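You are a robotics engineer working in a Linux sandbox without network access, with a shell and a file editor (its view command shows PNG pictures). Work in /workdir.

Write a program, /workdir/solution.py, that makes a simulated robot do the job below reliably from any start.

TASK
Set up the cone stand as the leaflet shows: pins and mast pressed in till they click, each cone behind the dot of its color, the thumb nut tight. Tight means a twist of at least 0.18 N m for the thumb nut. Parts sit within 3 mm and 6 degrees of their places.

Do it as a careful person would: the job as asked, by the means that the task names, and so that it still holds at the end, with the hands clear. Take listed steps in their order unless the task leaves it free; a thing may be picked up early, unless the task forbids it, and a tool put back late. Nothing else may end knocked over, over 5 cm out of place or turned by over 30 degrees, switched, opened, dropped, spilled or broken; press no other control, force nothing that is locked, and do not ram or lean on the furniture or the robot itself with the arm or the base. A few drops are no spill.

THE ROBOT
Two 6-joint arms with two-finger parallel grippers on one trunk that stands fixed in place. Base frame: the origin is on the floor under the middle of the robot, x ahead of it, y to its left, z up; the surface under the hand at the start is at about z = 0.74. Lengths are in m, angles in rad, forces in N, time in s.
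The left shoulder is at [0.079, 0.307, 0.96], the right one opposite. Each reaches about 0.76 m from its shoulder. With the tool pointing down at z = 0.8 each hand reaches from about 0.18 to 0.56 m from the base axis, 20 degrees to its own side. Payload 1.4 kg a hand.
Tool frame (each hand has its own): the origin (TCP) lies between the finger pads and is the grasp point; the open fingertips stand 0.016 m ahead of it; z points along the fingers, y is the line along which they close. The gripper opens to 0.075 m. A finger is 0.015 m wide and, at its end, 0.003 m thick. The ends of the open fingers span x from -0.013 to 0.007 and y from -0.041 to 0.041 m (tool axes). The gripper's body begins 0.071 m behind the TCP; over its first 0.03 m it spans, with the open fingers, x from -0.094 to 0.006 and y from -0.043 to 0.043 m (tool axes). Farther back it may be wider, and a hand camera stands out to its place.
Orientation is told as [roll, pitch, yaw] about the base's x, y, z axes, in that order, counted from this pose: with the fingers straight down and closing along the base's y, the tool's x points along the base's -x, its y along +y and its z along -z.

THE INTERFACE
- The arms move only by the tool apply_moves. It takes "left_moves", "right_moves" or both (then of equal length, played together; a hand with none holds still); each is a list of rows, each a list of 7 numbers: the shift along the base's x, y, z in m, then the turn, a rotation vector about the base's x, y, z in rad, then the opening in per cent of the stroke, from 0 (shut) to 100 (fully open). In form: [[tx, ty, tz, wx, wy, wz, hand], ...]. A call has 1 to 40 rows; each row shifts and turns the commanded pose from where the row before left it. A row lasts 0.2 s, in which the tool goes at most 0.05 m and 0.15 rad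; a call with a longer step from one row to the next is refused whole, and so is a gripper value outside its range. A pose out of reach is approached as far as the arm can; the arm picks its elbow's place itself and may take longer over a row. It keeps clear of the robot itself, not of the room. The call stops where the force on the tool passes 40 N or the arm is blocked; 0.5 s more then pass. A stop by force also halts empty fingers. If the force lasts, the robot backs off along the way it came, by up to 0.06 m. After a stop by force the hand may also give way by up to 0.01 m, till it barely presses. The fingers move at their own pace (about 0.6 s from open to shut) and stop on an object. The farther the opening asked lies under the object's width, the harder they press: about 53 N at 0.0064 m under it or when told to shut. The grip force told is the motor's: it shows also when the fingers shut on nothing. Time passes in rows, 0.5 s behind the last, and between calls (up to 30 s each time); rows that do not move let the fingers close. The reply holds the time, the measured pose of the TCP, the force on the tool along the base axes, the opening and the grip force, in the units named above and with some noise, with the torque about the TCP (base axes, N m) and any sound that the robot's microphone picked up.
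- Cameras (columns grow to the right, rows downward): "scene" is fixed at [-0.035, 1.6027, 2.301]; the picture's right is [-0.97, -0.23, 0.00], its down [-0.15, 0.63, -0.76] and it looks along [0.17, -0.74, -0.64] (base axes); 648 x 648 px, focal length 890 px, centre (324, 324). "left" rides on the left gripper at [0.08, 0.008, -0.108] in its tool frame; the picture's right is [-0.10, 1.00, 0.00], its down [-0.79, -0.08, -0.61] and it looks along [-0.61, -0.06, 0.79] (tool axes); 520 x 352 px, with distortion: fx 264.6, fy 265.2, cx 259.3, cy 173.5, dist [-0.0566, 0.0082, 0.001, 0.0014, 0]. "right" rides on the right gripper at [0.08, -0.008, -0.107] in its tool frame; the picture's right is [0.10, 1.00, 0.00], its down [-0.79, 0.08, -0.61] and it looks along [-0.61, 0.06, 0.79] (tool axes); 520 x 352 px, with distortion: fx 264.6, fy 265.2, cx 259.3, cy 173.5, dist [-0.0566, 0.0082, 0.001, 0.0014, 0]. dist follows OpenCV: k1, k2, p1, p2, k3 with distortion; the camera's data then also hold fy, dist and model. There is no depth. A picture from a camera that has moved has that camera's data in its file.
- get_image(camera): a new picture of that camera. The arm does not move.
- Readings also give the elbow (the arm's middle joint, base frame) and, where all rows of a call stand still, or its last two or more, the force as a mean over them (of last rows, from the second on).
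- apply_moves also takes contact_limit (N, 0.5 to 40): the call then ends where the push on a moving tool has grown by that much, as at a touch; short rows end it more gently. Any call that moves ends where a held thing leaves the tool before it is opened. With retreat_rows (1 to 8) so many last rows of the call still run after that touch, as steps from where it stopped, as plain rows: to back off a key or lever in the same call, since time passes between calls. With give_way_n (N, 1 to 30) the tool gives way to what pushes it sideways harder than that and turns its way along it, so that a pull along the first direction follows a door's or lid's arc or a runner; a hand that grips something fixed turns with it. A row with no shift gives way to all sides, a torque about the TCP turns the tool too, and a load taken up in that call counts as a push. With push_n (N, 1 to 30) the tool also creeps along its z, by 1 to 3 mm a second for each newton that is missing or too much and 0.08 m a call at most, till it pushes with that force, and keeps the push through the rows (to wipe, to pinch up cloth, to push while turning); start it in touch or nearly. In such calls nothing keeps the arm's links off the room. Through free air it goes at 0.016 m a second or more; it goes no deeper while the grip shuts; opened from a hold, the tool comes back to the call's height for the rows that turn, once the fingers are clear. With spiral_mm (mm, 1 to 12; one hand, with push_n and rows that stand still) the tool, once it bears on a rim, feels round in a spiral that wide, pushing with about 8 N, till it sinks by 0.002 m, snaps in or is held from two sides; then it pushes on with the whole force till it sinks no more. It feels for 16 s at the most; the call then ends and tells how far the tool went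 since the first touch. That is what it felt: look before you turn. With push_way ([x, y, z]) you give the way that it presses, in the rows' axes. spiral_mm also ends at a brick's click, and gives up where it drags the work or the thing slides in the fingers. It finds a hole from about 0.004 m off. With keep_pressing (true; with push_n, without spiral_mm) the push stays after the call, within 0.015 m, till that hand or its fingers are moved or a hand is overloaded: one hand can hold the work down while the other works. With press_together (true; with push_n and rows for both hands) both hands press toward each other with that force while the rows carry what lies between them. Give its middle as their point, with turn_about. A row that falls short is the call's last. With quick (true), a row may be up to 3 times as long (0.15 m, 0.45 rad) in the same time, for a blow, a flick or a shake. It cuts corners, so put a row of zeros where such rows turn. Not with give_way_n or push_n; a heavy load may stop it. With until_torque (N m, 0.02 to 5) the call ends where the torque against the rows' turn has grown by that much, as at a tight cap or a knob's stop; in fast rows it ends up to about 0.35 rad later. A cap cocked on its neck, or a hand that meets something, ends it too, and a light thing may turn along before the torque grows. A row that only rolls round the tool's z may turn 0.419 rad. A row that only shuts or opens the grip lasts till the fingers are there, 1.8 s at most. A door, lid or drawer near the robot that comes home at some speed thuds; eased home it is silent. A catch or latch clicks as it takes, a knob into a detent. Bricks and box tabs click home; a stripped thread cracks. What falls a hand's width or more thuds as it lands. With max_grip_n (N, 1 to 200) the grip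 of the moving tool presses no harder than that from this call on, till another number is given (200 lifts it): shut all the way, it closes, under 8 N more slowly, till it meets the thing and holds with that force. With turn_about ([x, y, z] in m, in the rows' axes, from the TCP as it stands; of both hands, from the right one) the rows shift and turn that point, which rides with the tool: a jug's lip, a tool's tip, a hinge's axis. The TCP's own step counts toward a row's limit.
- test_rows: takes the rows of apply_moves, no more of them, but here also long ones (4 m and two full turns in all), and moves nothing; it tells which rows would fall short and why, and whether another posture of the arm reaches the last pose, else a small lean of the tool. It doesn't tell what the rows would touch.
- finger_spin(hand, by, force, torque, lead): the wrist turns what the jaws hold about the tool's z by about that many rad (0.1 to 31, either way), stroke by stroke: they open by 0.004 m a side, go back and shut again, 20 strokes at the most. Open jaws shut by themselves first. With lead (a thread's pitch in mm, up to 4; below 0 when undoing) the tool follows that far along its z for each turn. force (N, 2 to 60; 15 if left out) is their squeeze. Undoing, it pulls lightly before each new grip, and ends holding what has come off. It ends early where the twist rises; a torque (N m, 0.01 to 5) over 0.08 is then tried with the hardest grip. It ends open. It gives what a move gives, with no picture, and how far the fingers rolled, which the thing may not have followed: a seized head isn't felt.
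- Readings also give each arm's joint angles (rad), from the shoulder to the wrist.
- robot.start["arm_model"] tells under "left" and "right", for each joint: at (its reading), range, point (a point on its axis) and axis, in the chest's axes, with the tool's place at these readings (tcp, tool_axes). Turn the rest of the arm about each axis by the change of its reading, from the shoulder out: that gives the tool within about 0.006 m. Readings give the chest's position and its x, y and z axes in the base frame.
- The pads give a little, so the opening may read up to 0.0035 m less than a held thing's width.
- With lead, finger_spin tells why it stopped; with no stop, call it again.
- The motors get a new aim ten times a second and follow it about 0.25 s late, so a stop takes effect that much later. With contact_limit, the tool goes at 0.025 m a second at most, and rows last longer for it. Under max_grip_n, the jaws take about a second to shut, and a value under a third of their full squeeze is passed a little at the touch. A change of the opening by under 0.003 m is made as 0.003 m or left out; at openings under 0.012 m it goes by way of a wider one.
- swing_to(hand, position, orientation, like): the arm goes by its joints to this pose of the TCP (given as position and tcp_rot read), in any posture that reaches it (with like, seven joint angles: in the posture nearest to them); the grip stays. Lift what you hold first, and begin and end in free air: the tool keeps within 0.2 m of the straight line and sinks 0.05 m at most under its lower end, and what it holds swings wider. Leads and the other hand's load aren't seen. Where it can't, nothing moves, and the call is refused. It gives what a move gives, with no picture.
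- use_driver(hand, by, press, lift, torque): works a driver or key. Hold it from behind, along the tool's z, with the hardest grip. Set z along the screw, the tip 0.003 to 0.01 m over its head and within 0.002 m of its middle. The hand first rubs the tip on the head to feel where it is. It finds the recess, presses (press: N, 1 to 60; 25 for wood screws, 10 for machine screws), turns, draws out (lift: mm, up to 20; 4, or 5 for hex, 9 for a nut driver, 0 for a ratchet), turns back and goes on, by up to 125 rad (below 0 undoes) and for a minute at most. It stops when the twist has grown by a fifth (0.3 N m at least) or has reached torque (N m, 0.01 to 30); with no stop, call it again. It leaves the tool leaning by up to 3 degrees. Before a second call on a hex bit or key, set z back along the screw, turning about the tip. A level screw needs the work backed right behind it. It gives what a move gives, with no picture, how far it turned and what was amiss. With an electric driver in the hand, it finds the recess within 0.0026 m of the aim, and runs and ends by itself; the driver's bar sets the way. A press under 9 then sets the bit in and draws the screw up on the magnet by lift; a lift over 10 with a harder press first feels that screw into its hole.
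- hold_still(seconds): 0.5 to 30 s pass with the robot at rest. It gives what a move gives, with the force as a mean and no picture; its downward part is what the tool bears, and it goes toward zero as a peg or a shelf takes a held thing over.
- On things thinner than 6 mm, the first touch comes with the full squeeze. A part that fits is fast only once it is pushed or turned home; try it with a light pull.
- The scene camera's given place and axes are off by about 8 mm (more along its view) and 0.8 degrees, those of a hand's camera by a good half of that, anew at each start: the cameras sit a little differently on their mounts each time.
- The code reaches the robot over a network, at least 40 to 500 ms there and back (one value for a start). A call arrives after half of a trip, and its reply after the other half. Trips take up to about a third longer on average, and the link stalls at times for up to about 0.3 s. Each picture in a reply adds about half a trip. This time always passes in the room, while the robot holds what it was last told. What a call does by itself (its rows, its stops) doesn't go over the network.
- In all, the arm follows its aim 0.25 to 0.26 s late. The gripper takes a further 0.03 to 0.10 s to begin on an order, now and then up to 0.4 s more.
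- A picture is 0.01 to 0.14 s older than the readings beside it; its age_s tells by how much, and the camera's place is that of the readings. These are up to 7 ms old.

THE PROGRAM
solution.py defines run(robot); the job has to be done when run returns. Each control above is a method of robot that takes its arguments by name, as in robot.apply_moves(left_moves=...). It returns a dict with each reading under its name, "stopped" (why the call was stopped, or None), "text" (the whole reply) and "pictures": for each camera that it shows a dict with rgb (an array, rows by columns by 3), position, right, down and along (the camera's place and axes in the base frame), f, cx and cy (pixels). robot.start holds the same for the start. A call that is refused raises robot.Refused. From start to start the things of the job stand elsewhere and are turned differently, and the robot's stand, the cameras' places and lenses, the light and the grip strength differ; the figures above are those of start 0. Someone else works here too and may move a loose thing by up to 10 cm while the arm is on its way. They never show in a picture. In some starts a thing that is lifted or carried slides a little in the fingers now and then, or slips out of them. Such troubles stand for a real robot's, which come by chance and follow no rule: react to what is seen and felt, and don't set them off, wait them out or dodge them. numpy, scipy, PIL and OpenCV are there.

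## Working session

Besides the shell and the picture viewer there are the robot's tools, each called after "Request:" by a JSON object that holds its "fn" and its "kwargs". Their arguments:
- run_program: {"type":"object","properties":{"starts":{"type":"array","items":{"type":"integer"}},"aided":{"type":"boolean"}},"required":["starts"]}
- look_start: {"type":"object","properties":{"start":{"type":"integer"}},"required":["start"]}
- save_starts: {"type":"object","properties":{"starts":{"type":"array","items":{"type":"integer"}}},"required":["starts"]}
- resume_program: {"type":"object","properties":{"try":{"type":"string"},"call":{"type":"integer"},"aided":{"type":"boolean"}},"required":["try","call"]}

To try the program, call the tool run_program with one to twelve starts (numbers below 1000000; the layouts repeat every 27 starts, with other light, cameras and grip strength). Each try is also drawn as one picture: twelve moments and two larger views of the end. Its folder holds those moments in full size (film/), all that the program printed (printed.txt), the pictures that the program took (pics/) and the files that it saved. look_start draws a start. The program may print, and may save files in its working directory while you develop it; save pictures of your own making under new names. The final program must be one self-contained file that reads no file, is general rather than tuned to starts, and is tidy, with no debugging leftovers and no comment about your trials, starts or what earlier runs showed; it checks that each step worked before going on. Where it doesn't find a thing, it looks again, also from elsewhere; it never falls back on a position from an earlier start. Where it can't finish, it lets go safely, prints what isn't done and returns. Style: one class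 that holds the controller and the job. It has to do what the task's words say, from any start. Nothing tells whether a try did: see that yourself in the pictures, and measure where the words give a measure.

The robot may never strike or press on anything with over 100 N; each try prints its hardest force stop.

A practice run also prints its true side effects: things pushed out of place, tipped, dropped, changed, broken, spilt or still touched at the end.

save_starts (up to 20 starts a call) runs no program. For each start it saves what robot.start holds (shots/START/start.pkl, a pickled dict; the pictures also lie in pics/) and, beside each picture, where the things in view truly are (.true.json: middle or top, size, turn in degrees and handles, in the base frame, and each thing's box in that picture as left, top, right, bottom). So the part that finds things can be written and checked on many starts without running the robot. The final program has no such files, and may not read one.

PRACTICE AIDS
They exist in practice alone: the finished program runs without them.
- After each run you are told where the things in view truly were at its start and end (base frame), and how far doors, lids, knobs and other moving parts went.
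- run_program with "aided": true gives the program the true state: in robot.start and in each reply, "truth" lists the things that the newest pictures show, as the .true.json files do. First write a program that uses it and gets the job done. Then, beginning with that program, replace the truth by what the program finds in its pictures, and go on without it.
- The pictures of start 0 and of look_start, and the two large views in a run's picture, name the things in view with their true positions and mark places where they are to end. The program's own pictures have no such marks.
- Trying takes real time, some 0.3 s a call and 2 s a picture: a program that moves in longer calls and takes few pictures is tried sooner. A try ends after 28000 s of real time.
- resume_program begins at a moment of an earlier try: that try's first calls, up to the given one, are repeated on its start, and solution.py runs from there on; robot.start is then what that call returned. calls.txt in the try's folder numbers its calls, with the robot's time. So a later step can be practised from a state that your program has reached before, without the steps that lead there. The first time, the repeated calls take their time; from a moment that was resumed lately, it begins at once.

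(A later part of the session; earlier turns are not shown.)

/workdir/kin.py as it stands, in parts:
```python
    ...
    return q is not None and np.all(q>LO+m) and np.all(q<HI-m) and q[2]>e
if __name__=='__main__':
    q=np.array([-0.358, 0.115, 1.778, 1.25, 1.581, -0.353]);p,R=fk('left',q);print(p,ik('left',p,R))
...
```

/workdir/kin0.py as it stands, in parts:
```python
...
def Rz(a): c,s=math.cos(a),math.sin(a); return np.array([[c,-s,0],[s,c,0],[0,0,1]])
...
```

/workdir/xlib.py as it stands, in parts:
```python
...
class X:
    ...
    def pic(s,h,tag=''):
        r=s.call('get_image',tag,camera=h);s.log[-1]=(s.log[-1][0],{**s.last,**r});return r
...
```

```bash
cd /workdir; ls runs runs/003_start4 runs/003_start4/pics | head -100; head -75 runs/003_start4/printed.txt; head -20 runs/003_start4/calls.txt
```

```text
runs:
003_start4

runs/003_start4:
calls.txt
film
film.png
log.pkl
pics
printed.txt
solution.py

runs/003_start4/pics:
000_left.json
000_left.png
000_right.json
000_right.png
000_scene.json
000_scene.png
003_right.json
003_right.png
006_right.json
006_right.png
008_right.json
008_right.png
011_right.json
011_right.png
013_right.json
013_right.png
015_right.json
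015_right.png
018_right.json
018_right.png
020_right.json
020_right.png
023_right.json
023_right.png
026_right.json
026_right.png
028_right.json
028_right.png
031_right.json
031_right.png
033_right.json
033_right.png
035_right.json
035_right.png
038_right.json
038_right.png
040_right.json
040_right.png
076_left.json
076_left.png
078_left.json
078_left.png
081_left.json
081_left.png
083_left.json
083_left.png
086_left.json
086_left.png
088_left.json
088_left.png
090_left.json
090_left.png
093_left.json
093_left.png
095_left.json
095_left.png
098_left.json
098_left.png
100_left.json
100_left.png
102_left.json
102_left.png
105_left.json
105_left.png
106_scene.json
106_scene.png
left go [0.3  0.33 0.96] err [ 0.  -0.5 -1.6] [-0.1  0.8  0.2] F [7.9, 1.0, 1.8] op 0.075 None [] t 1.9 1.07
time_s: 1.9
left_position: [0.3, 0.3295, 0.9584]
left_tcp_rot: [-0.002, 0.014, 0.003]
left_ft_force: [7.9, 1.0, 1.8]
left_ft_torque: [0.01, 0.02, 0.03]
left_opening: 0.075
left_grip_force: 0.1
left_joint angles: [-0.105, 0.068, 0.0, 1.843, 1.244, 1.571, -0.101]
left_elbow: [0.0982, 0.3041, 1.223]
right_position: [0.3229, -0.0831, 0.9645]
right_tcp_rot: [0.014, -0.004, 0.004]
right_ft_force: [0.6, 0.1, 0.2]
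right_ft_torque: [0.01, -0.03, 0.01]
right_opening: 0.075
right_grip_force: 0.0
right_joint angles: [0.611, 0.393, 0.0, 1.415, 1.323, 1.56, 0.607]
right_elbow: [0.1589, -0.2308, 1.2041]
left joints allow a turn about the tool's z of: [2.094, -2.269]
chest position: [-0.0002, 0.0003, 0.9601]
chest axes: [[1.0, 0.0, 0.0], [0.0, 1.0, 0.0], [0.0, 0.0, 1.0]]
right go [0.36 0.   0.92] err [0.6 0.9 4.4] [ 0.8 -0.4 -0.7] F [1.4, 0.5, 0.1] op 0.075 None [] t 4.3 1.25
right go [0.36 0.   0.92] err [-2.6  0.2 -4.6] [-0.4  0.8  0.7] F [5.5, 5.6, 1.0] op 0.075 None [] t 7.0 1.22
right go [0.36 0.   0.86] err [ 1.  -2.1  4.3] [ 0.2  0.1 -0.8] F [1.7, 0.8, 1.0] op 0.075 None [] t 10.7 1.86
right go [0.38 0.03 0.84] err [-3.6 -0.3 -6.6] [-0.4  0.9  0.8] F [3.6, 4.6, -1.5] op 0.075 None [] t 13.4 1.14
right go [0.4  0.06 0.86] err [ 1.5 -2.9 -7.7] [-0.8  0.9 -0.7] F [3.1, 1.0, -1.1] op 0.075 None [] t 15.6 0.87
right go [0.44 0.06 0.83] err [-0.2  2.   2.7] [ 0.4 -1.  -0.1] F [0.0, -0.1, 1.1] op 0.075 None [] t 18.1 1.06
right go [ 0.38 -0.04  0.8 ] err [-2.8 -3.4 -7.9] [-1.1  0.7  0.5] F [7.1, 5.3, -2.4] op 0.075 None [] t 20.6 1.08
right go [ 0.38 -0.04  0.88] err [ -1.4  -1.1 -43.2] [  4.4  -2.5 -32.5] F [4.0, 4.0, -0.7] op 0.075 None [] t 23.3 1.21
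right go [0.36 0.   0.92] err [ -2.7  -2.4 -42.3] [  8.    2.3 -30.3] F [5.0, 5.0, 0.3] op 0.075 None [] t 26.5 1.48
right go [0.263 0.011 0.82 ] err [  4.   -0.3 -31.6] [  5.2  -2.  -31.5] F [1.4, 0.4, 3.5] op 0.075 None [] t 29.0 1.15
right go [ 0.28 -0.1   0.9 ] err [ -2.6   0.4 -39.5] [  8.2  -3.7 -30.1] F [3.0, 2.5, -1.0] op 0.075 None [] t 31.7 1.43
right go [ 0.293 -0.321  0.9  ] err [ -2.7   0.6 -38.6] [ -2.4  -4.9 -31.9] F [-5.1, 1.5, 0.9] op 0.075 None [] t 34.8 1.57
right go [ 0.293 -0.321  0.81 ] err [ 3.2 -0.3 12.4] [ -4.1  -4.9 -31.8] F [-3.0, -5.2, 28.1] op 0.0742 None [] t 36.9 1.71
right go [ 0.293 -0.321  0.8  ] err [ 13.9   2.5 -12.2] [ 16.1  -3.7 -29.7] F [-0.8, 0.8, 29.8] op 0.0742 None [] t 39.7 3.51
right go [ 0.3   -0.321  0.9  ] err [ -4.6  -0.6 -40.8] [  8.4  -3.2 -30.3] F [-0.8, -0.6, -3.0] op 0.075 None [] t 42.0 2.1
right go [ 0.385 -0.312  0.88 ] err [-10.4   1.2 -25.7] [ -1.7  -2.7 -31.3] F [-6.6, 0.8, 4.7] op 0.075 None [] t 44.0 1.31
taken dict_keys(['stopped', 'text', 'taken', 'truth', 'pictures']) 0.7271308898925781
right go [ 0.385 -0.312  0.88 ] err [-10.5   1.2 -25.6] [ -1.7  -2.5 -31.3] F [-5.4, 1.3, 4.6] op 0.075 None [] t 45.8 1.56
right go [ 0.385 -0.312  0.88 ] err [-10.5   1.2 -25.6] [ -1.7  -2.5 -31.3] F [-6.0, 1.2, 3.7] op 0.075 None [] t 47.0 1.66
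right go [ 0.385 -0.312  0.88 ] err [-10.4   1.2 -25.6] [ -1.7  -2.5 -31.3] F [-6.2, 1.2, 3.9] op 0.075 None [] t 48.4 1.58
right go [ 0.385 -0.311  0.88 ] err [-10.    1.  -25.9] [ -1.7  -2.7 -31.2] F [-6.5, 0.2, 3.3] op 0.075 None [] t 49.6 1.48
right go [ 0.385 -0.31   0.88 ] err [-10.    0.1 -25.8] [ -1.8  -2.6 -31.2] F [-7.0, 0.5, 3.1] op 0.075 None [] t 50.9 1.52
right go [ 0.385 -0.309  0.88 ] err [ -9.5   0.3 -25.8] [ -1.8  -2.5 -31.2] F [-5.3, 1.0, 3.7] op 0.075 None [] t 52.2 1.92
right go [ 0.385 -0.308  0.88 ] err [ -9.    0.5 -25.8] [ -1.8  -2.5 -31.2] F [-5.7, 0.7, 4.4] op 0.075 None [] t 53.4 1.56
right go [ 0.385 -0.307  0.88 ] err [ -8.8   0.3 -25.7] [ -1.9  -2.5 -31.4] F [-5.4, -1.2, 3.2] op 0.075 None [] t 54.6 1.64
right go [ 0.385 -0.306  0.88 ] err [ -8.6  -0.3 -25.7] [ -1.9  -2.5 -31.4] F [-3.7, -0.6, 4.4] op 0.075 None [] t 55.9 1.66
right go [ 0.385 -0.307  0.88 ] err [ -8.6   0.6 -25.7] [ -1.9  -2.5 -31.4] F [-4.5, 0.6, 4.0] op 0.075 None [] t 57.1 1.71
right go [ 0.385 -0.308  0.88 ] err [ -8.6   1.2 -25.6] [ -1.9  -2.5 -31.4] F [-4.0, 1.2, 3.7] op 0.075 None [] t 58.4 1.79
right go [ 0.385 -0.309  0.88 ] err [ -8.    1.9 -25.6] [ -1.9  -2.5 -31.5] F [-5.8, 0.5, 3.9] op 0.075 None [] t 59.6 1.65
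right go [ 0.385 -0.31   0.88 ] err [ -8.    2.5 -25.6] [ -1.9  -2.5 -31.6] F [-4.5, 0.6, 3.8] op 0.075 None [] t 60.8 1.69
right go [ 0.385 -0.311  0.88 ] err [ -8.1   2.8 -25.6] [ -1.9  -2.5 -31.6] F [-4.3, 1.1, 3.4] op 0.075 None [] t 62.1 1.81
right go [ 0.385 -0.312  0.88 ] err [ -8.1   3.7 -25.6] [ -1.9  -2.5 -31.6] F [-5.5, 0.8, 3.9] op 0.075 None [] t 63.3 1.72
right go [ 0.386 -0.312  0.88 ] err [ -9.    3.7 -25.6] [ -1.9  -2.5 -31.6] F [-5.8, 0.7, 3.2] op 0.075 None [] t 64.5 2.04
right go [ 0.387 -0.312  0.88 ] err [ -9.6   3.5 -25.5] [ -2.   -2.3 -31.6] F [-5.7, 1.5, 4.2] op 0.075 None [] t 65.8 1.82
right go [ 0.388 -0.312  0.88 ] err [ -9.5   3.6 -25.3] [ -2.   -2.3 -31.6] F [-6.0, 1.1, 3.2] op 0.075 None [] t 67.0 1.58
right go [ 0.389 -0.312  0.88 ] err [ -8.5   3.5 -24.9] [ -1.9  -2.5 -31.6] F [-6.2, 0.4, 3.0] op 0.075 None [] t 68.2 1.79
right go [ 0.39  -0.312  0.88 ] err [ -8.3   3.2 -24.8] [ -1.8  -2.6 -31.6] F [-6.2, 0.6, 3.0] op 0.075 None [] t 69.5 1.69
right go [ 0.391 -0.312  0.88 ] err [ -7.9   3.1 -24.8] [ -1.8  -2.6 -31.6] F [-5.1, 1.0, 4.1] op 0.075 None [] t 70.7 1.81
right go [ 0.391 -0.312  0.881] err [ -7.8   3.1 -25.6] [ -1.8  -2.6 -31.6] F [-8.2, 1.5, 4.7] op 0.075 None [] t 72.0 1.52
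right go [ 0.391 -0.312  0.882] err [ -7.5   3.1 -26.5] [ -1.9  -2.7 -31.7] F [-5.5, 1.1, 2.9] op 0.075 None [] t 73.2 1.54
right go [ 0.391 -0.312  0.883] err [ -7.5   3.1 -27.5] [ -1.9  -2.7 -31.7] F [-4.5, 0.5, 2.9] op 0.075 None [] t 74.5 1.55
right go [ 0.391 -0.312  0.884] err [ -7.5   3.1 -28.4] [ -1.9  -2.7 -31.7] F [-5.0, 1.3, 2.8] op 0.075 None [] t 75.7 1.62
right go [ 0.391 -0.312  0.885] err [ -7.4   2.6 -29.3] [ -1.9  -2.7 -31.7] F [-5.6, 0.9, 2.0] op 0.075 None [] t 76.9 1.58
right go [ 0.391 -0.312  0.886] err [ -7.3   2.7 -30.3] [ -1.9  -2.7 -31.7] F [-5.0, 1.2, 1.1] op 0.075 None [] t 78.2 1.44
left go [0.36 0.12 0.93] err [-1.8  0.8  2.3] [-0.7 -0.2  0.2] F [-7.2, 6.1, -2.8] op 0.075 None [] t 80.8 2.9
left go [0.36 0.12 0.86] err [ 0.7 -1.1  5.5] [-0.4 -0.3  0.8] F [-0.6, 1.0, 2.1] op 0.075 None [] t 83.5 1.5
left go [0.4  0.08 0.86] err [-1.7 -2.2 -3.7] [ 0.1  0.9 -0.7] F [3.7, -3.3, -0.2] op 0.075 None [] t 86.5 1.58
left go [0.38 0.16 0.82] err [-0.4 -0.8  2.6] [-0.1 -0.6 -0.8] F [-4.2, 0.7, 1.1] op 0.075 None [] t 89.3 1.64
left go [0.36 0.12 0.93] err [ 0.4  1.  -6.4] [0.4 0.9 0.4] F [0.5, 0.2, -2.1] op 0.075 None [] t 91.9 1.35
left go [0.36 0.3  0.9 ] err [-1.  -0.5 -1.1] [0.3 0.9 0.2] F [3.3, -0.8, -0.5] op 0.075 None [] t 94.9 1.43
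left go [0.38  0.295 0.87 ] err [-1.6  1.4 -2.7] [0.2 0.9 0. ] F [4.3, 0.5, 0.9] op 0.075 None [] t 96.8 0.95
left go [0.45 0.3  0.9 ] err [-2.5 -1.6  1.6] [ 0.2 -0.7 -0.1] F [-2.3, -1.0, -1.0] op 0.075 None [] t 99.0 1.17
left go [0.4  0.35 0.99] err [-0.1 -1.4 -1.9] [0.2 0.4 0. ] F [4.2, -1.2, 1.8] op 0.075 None [] t 101.2 1.23
left go [0.45  0.415 0.975] err [-5.1 -4.1  2.8] [-0.3  0.  -0.7] F [-5.8, -2.6, -1.9] op 0.075 None [] t 103.3 1.01
1 1.9 s apply_moves
2 4.3 s apply_moves
3 4.6 s get_image
4 7.0 s apply_moves
5 7.3 s get_image
6 10.7 s apply_moves
7 11.0 s get_image
8 13.4 s apply_moves
9 13.7 s get_image
10 15.6 s apply_moves
11 15.9 s get_image
12 18.1 s apply_moves
13 18.4 s get_image
14 20.6 s apply_moves
15 20.9 s get_image
16 23.3 s apply_moves
17 23.6 s get_image
18 26.5 s apply_moves
19 26.8 s get_image
20 29.0 s apply_moves
```

View /workdir/runs/003_start4/film.png

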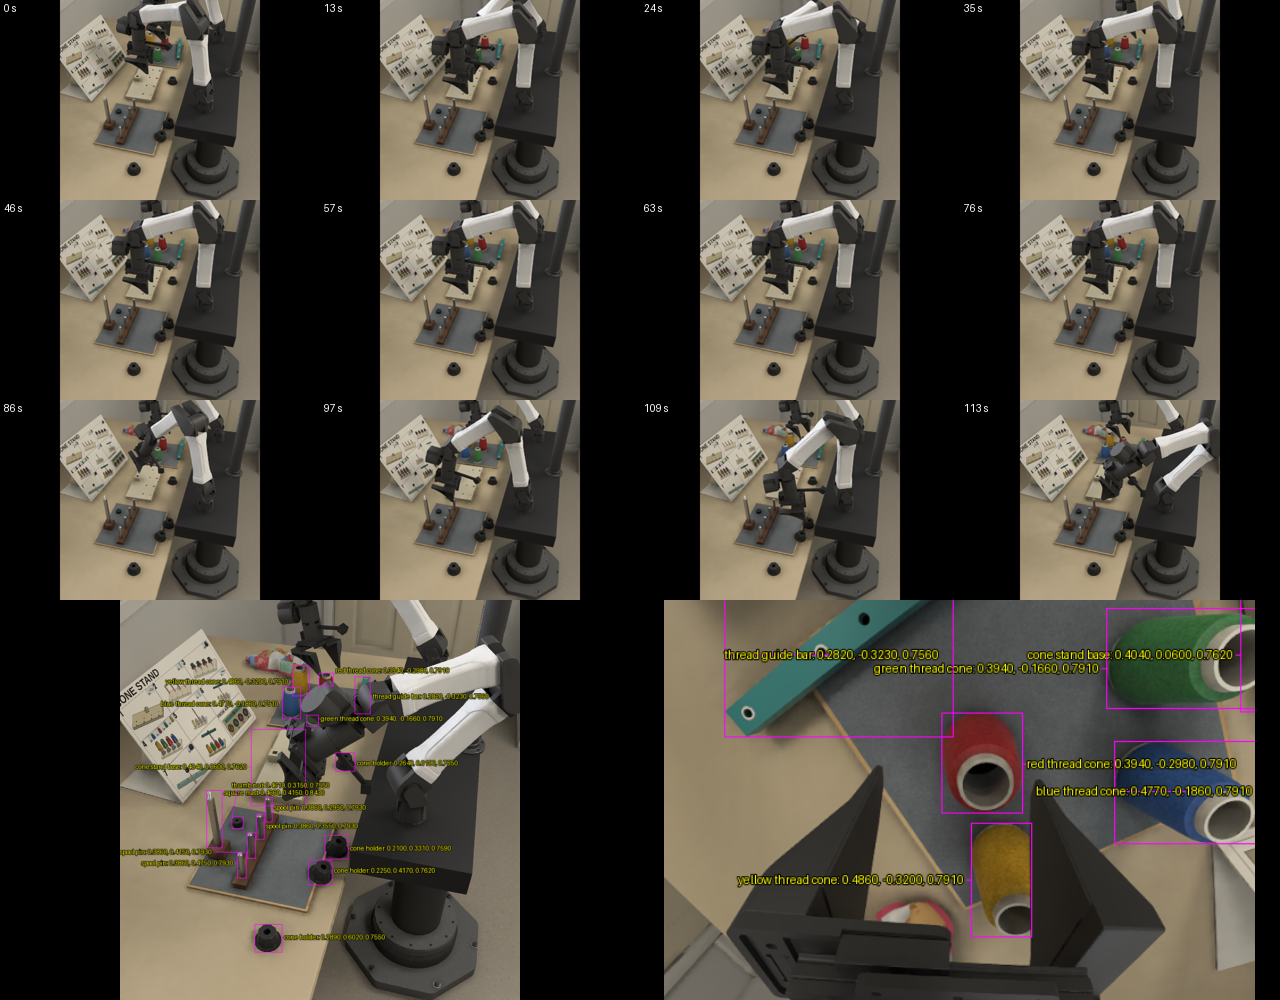

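```bash
cd /workdir; cat > mont.py <<'E'
import sys,glob,cv2,numpy as np
def mont(files,out,cols=3,scale=1.0):
    ims=[]
    for f in files:
        m=cv2.imread(f) if isinstance(f,str) else f
        if isinstance(f,str):
            m=cv2.resize(m,(int(520*scale),int(352*scale)),interpolation=cv2.INTER_CUBIC)
            cv2.putText(m,f.split('/')[-1],(4,m.shape[0]-6),0,.5,(0,255,255),1)
        ims.append(m)
    while len(ims)%cols: ims.append(ims[0]*0)
    cv2.imwrite(out,np.vstack([np.hstack(ims[i:i+cols]) for i in range(0,len(ims),cols)]))
if __name__=='__main__': mont(sys.argv[4:],sys.argv[1],int(sys.argv[2]),float(sys.argv[3]))
E
python3 -c "
import pickle
L=pickle.load(open('runs/003_start4/log.pkl','rb'))
r=L[16][1];print(r['text'][-600:]);print([k for k in r])
print(L[3][1]['truth'][:2])
"
P=runs/003_start4/pics; python3 mont.py v/a.jpg 3 1.25 $P/0{76,78,81,83,86,88,90,93,95,98}_left.png $P/10{0,2}_left.png;  python3 mont.py v/b.jpg 3 1.25 $P/0{03,15,26,31,33,35}_right.png
```

```text
0.3786, -0.0411, 0.8368]
right_tcp_rot: [-0.021, 0.264, 0.997]
right_ft_force: [4.0, 4.0, -0.7]
right_ft_torque: [0.09, -0.03, -0.08]
right_opening: 0.075
right_grip_force: 0.0
right_joint angles: [0.744, 1.126, 0.0, 0.749, 1.517, 1.656, -0.246]
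right_elbow: [0.25, -0.125, 1.0741]
right hand out of reach, approached as far as the arm can: row 7 (row 7: joint 4 at its end (1 is at the shoulder); short by 0.008 m and 0.105 rad)
right joints allow a turn about the tool's z of: [2.269, -1.745]
chest position: [-0.0002, 0.0003, 0.9601]
chest axes: [[1.0, 0.0, 0.0], [0.0, 1.0, 0.0], [0.0, 0.0, 1.0]]
['stopped', 'text', 'time_s', 'left_position', 'left_tcp_rot', 'left_ft_force', 'left_ft_torque', 'left_opening', 'left_grip_force', 'left_joint angles', 'left_elbow', 'right_position', 'right_tcp_rot', 'right_ft_force', 'right_ft_torque', 'right_opening', 'right_grip_force', 'right_joint angles', 'right_elbow', 'right hand out of reach, approached as far as the arm can', "right joints allow a turn about the tool's z of", 'chest position', 'chest axes', 'truth', 'pictures']
[{'name': 'cone stand base', 'centre': [0.404, 0.06, 0.762], 'size': [0.292, 0.132, 0.045], 'yaw': -88.0, 'tilt': 0, 'foot_top_z': [0.74, 0.785]}, {'name': 'cone holder', 'centre': [0.225, 0.417, 0.762], 'size': [0.053, 0.05, 0.03], 'yaw': 111.0, 'tilt': 17, 'foot_top_z': [0.738, 0.786]}]
```

View /workdir/v/a.jpg

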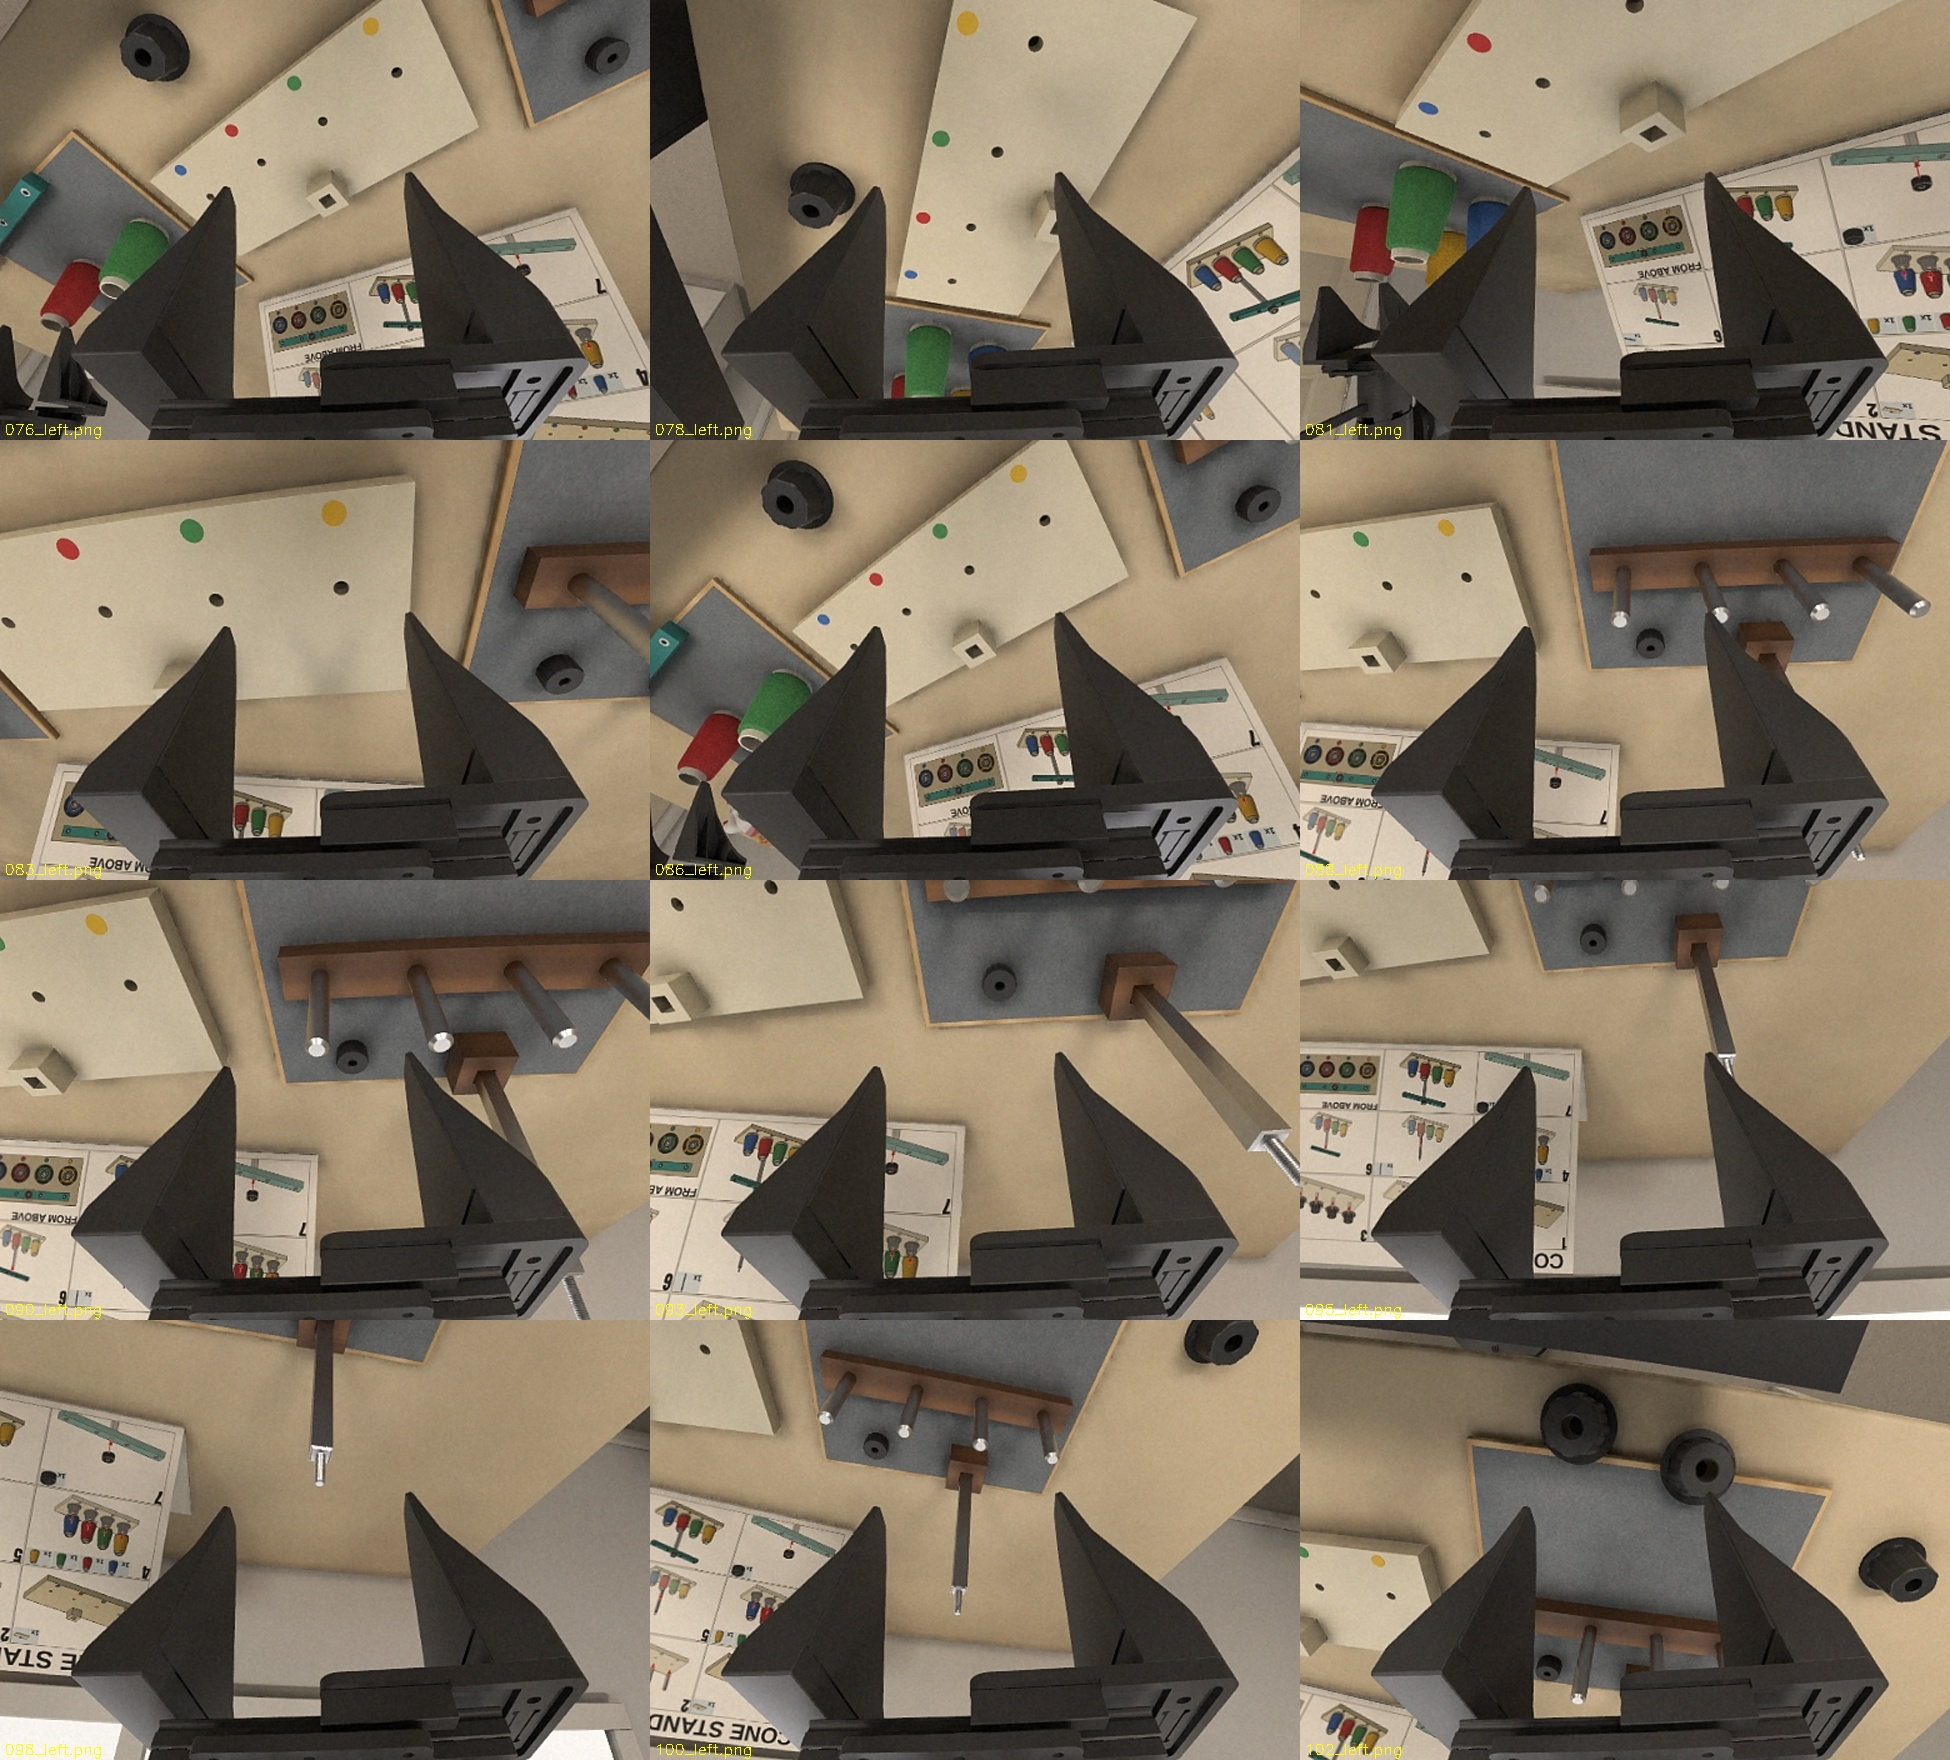

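View /workdir/v/b.jpg

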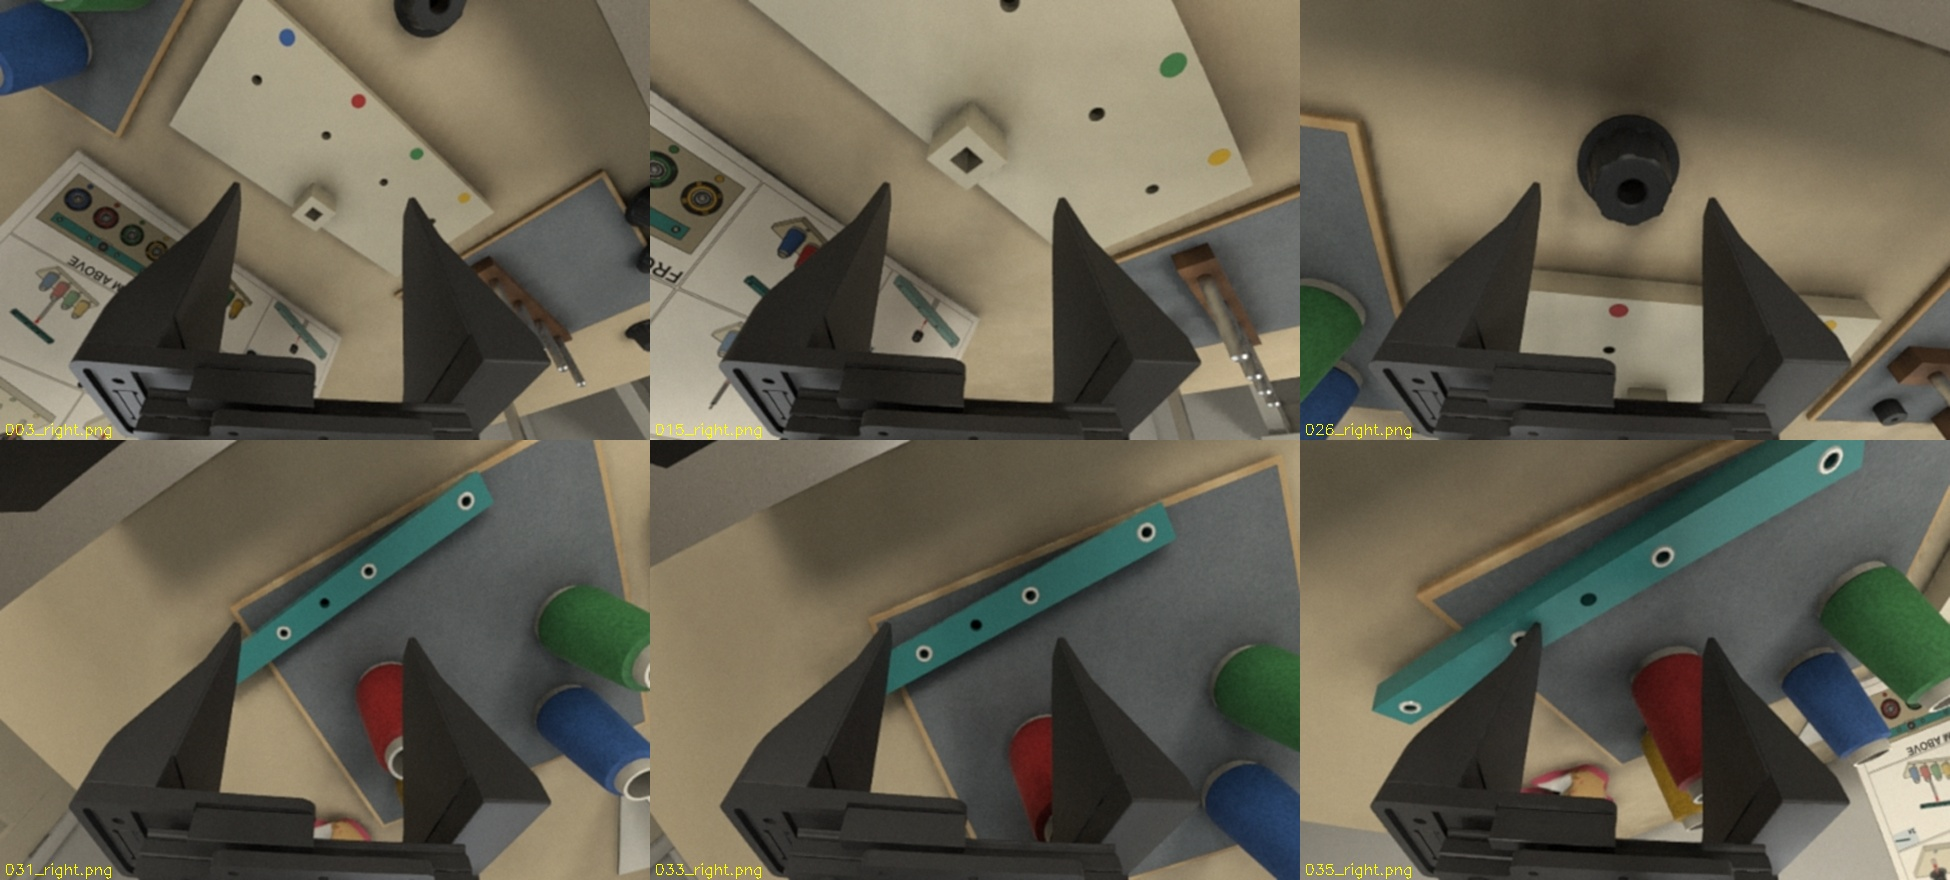

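```bash
cd /workdir
cat > cam.py <<'E'
import cv2
class View:
    def __init__(s,pic):
        s.rgb=np.asarray(pic['rgb']);s.f=np.array([pic['f'],pic.get('fy',pic['f'])]);s.c=np.array([pic['cx'],pic['cy']])
        s.dist=np.array(pic.get('dist',np.zeros(5)),float)
        s.p=np.array(pic['position'],float);s.R=Rot.from_matrix(np.c_[pic['right'],pic['down'],pic['along']]).as_matrix()
    def pix(s,X):
        z=np.maximum(X[...,2],1e-3);x=X[...,0]/z;y=X[...,1]/z;r=x*x+y*y;k1,k2,p1,p2,k3=s.dist
        g=1+r*(k1+r*(k2+r*k3))
        return np.stack([x*g+2*p1*x*y+p2*(r+2*x*x),y*g+p1*(r+2*y*y)+2*p2*x*y],-1)*s.f+s.c
    def project(s,P): return s.pix((np.asarray(P)-s.p)@s.R)
    def rays(s,uv):
        K=np.array([[s.f[0],0,s.c[0]],[0,s.f[1],s.c[1]],[0,0,1]])
        n=cv2.undistortPoints(np.asarray(uv,float).reshape(-1,1,2),K,s.dist).reshape(-1,2)
        return np.c_[n,np.ones(len(n))]@s.R.T
    def onz(s,uv,z):
        d=s.rays(uv);return s.p+d*((z-s.p[2])/d[:,2:])
    def ortho(s,x0,x1,y0,y1,z,res):
        xs=np.arange(x1,x0,-res);ys=np.arange(y1,y0,-res)
        P=np.stack([*np.meshgrid(xs,ys,indexing='ij'),np.full((len(xs),len(ys)),z)],-1)
        uv=s.project(P).astype(np.float32)
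        return cv2.remap(s.rgb,uv[...,0],uv[...,1],cv2.INTER_CUBIC)
E
cat kin0.py cam.py > lib.py; cat > t1.py <<'E'
from lib import *
import pickle
from mont import mont
L=pickle.load(open('runs/003_start4/log.pkl','rb'))
ims=[]
for i,(n,r) in enumerate(L):
    if n.startswith('get'):
        for h,pc in r['pictures'].items():
            v=View(pc);m=v.ortho(.404-.1,.404+.1,.06-.18,.06+.18,.76,.0007)[...,::-1].copy()
            c=np.array([[.066,.146],[.066,-.146],[-.066,-.146],[-.066,.146]])@Rz(np.radians(2))[:2,:2].T
            cv2.polylines(m,[np.int32((np.array([.18,.1])-c[:,::-1])/.0007)],True,(0,0,255));cv2.putText(m,str(i)+h,(5,15),0,.5,(0,255,255))
            if (m.sum(2)>0).mean()>.5: ims.append(m)
mont(ims[:24],'v/a.jpg',4)
E
python3 t1.py
```

```text
(no output)
```

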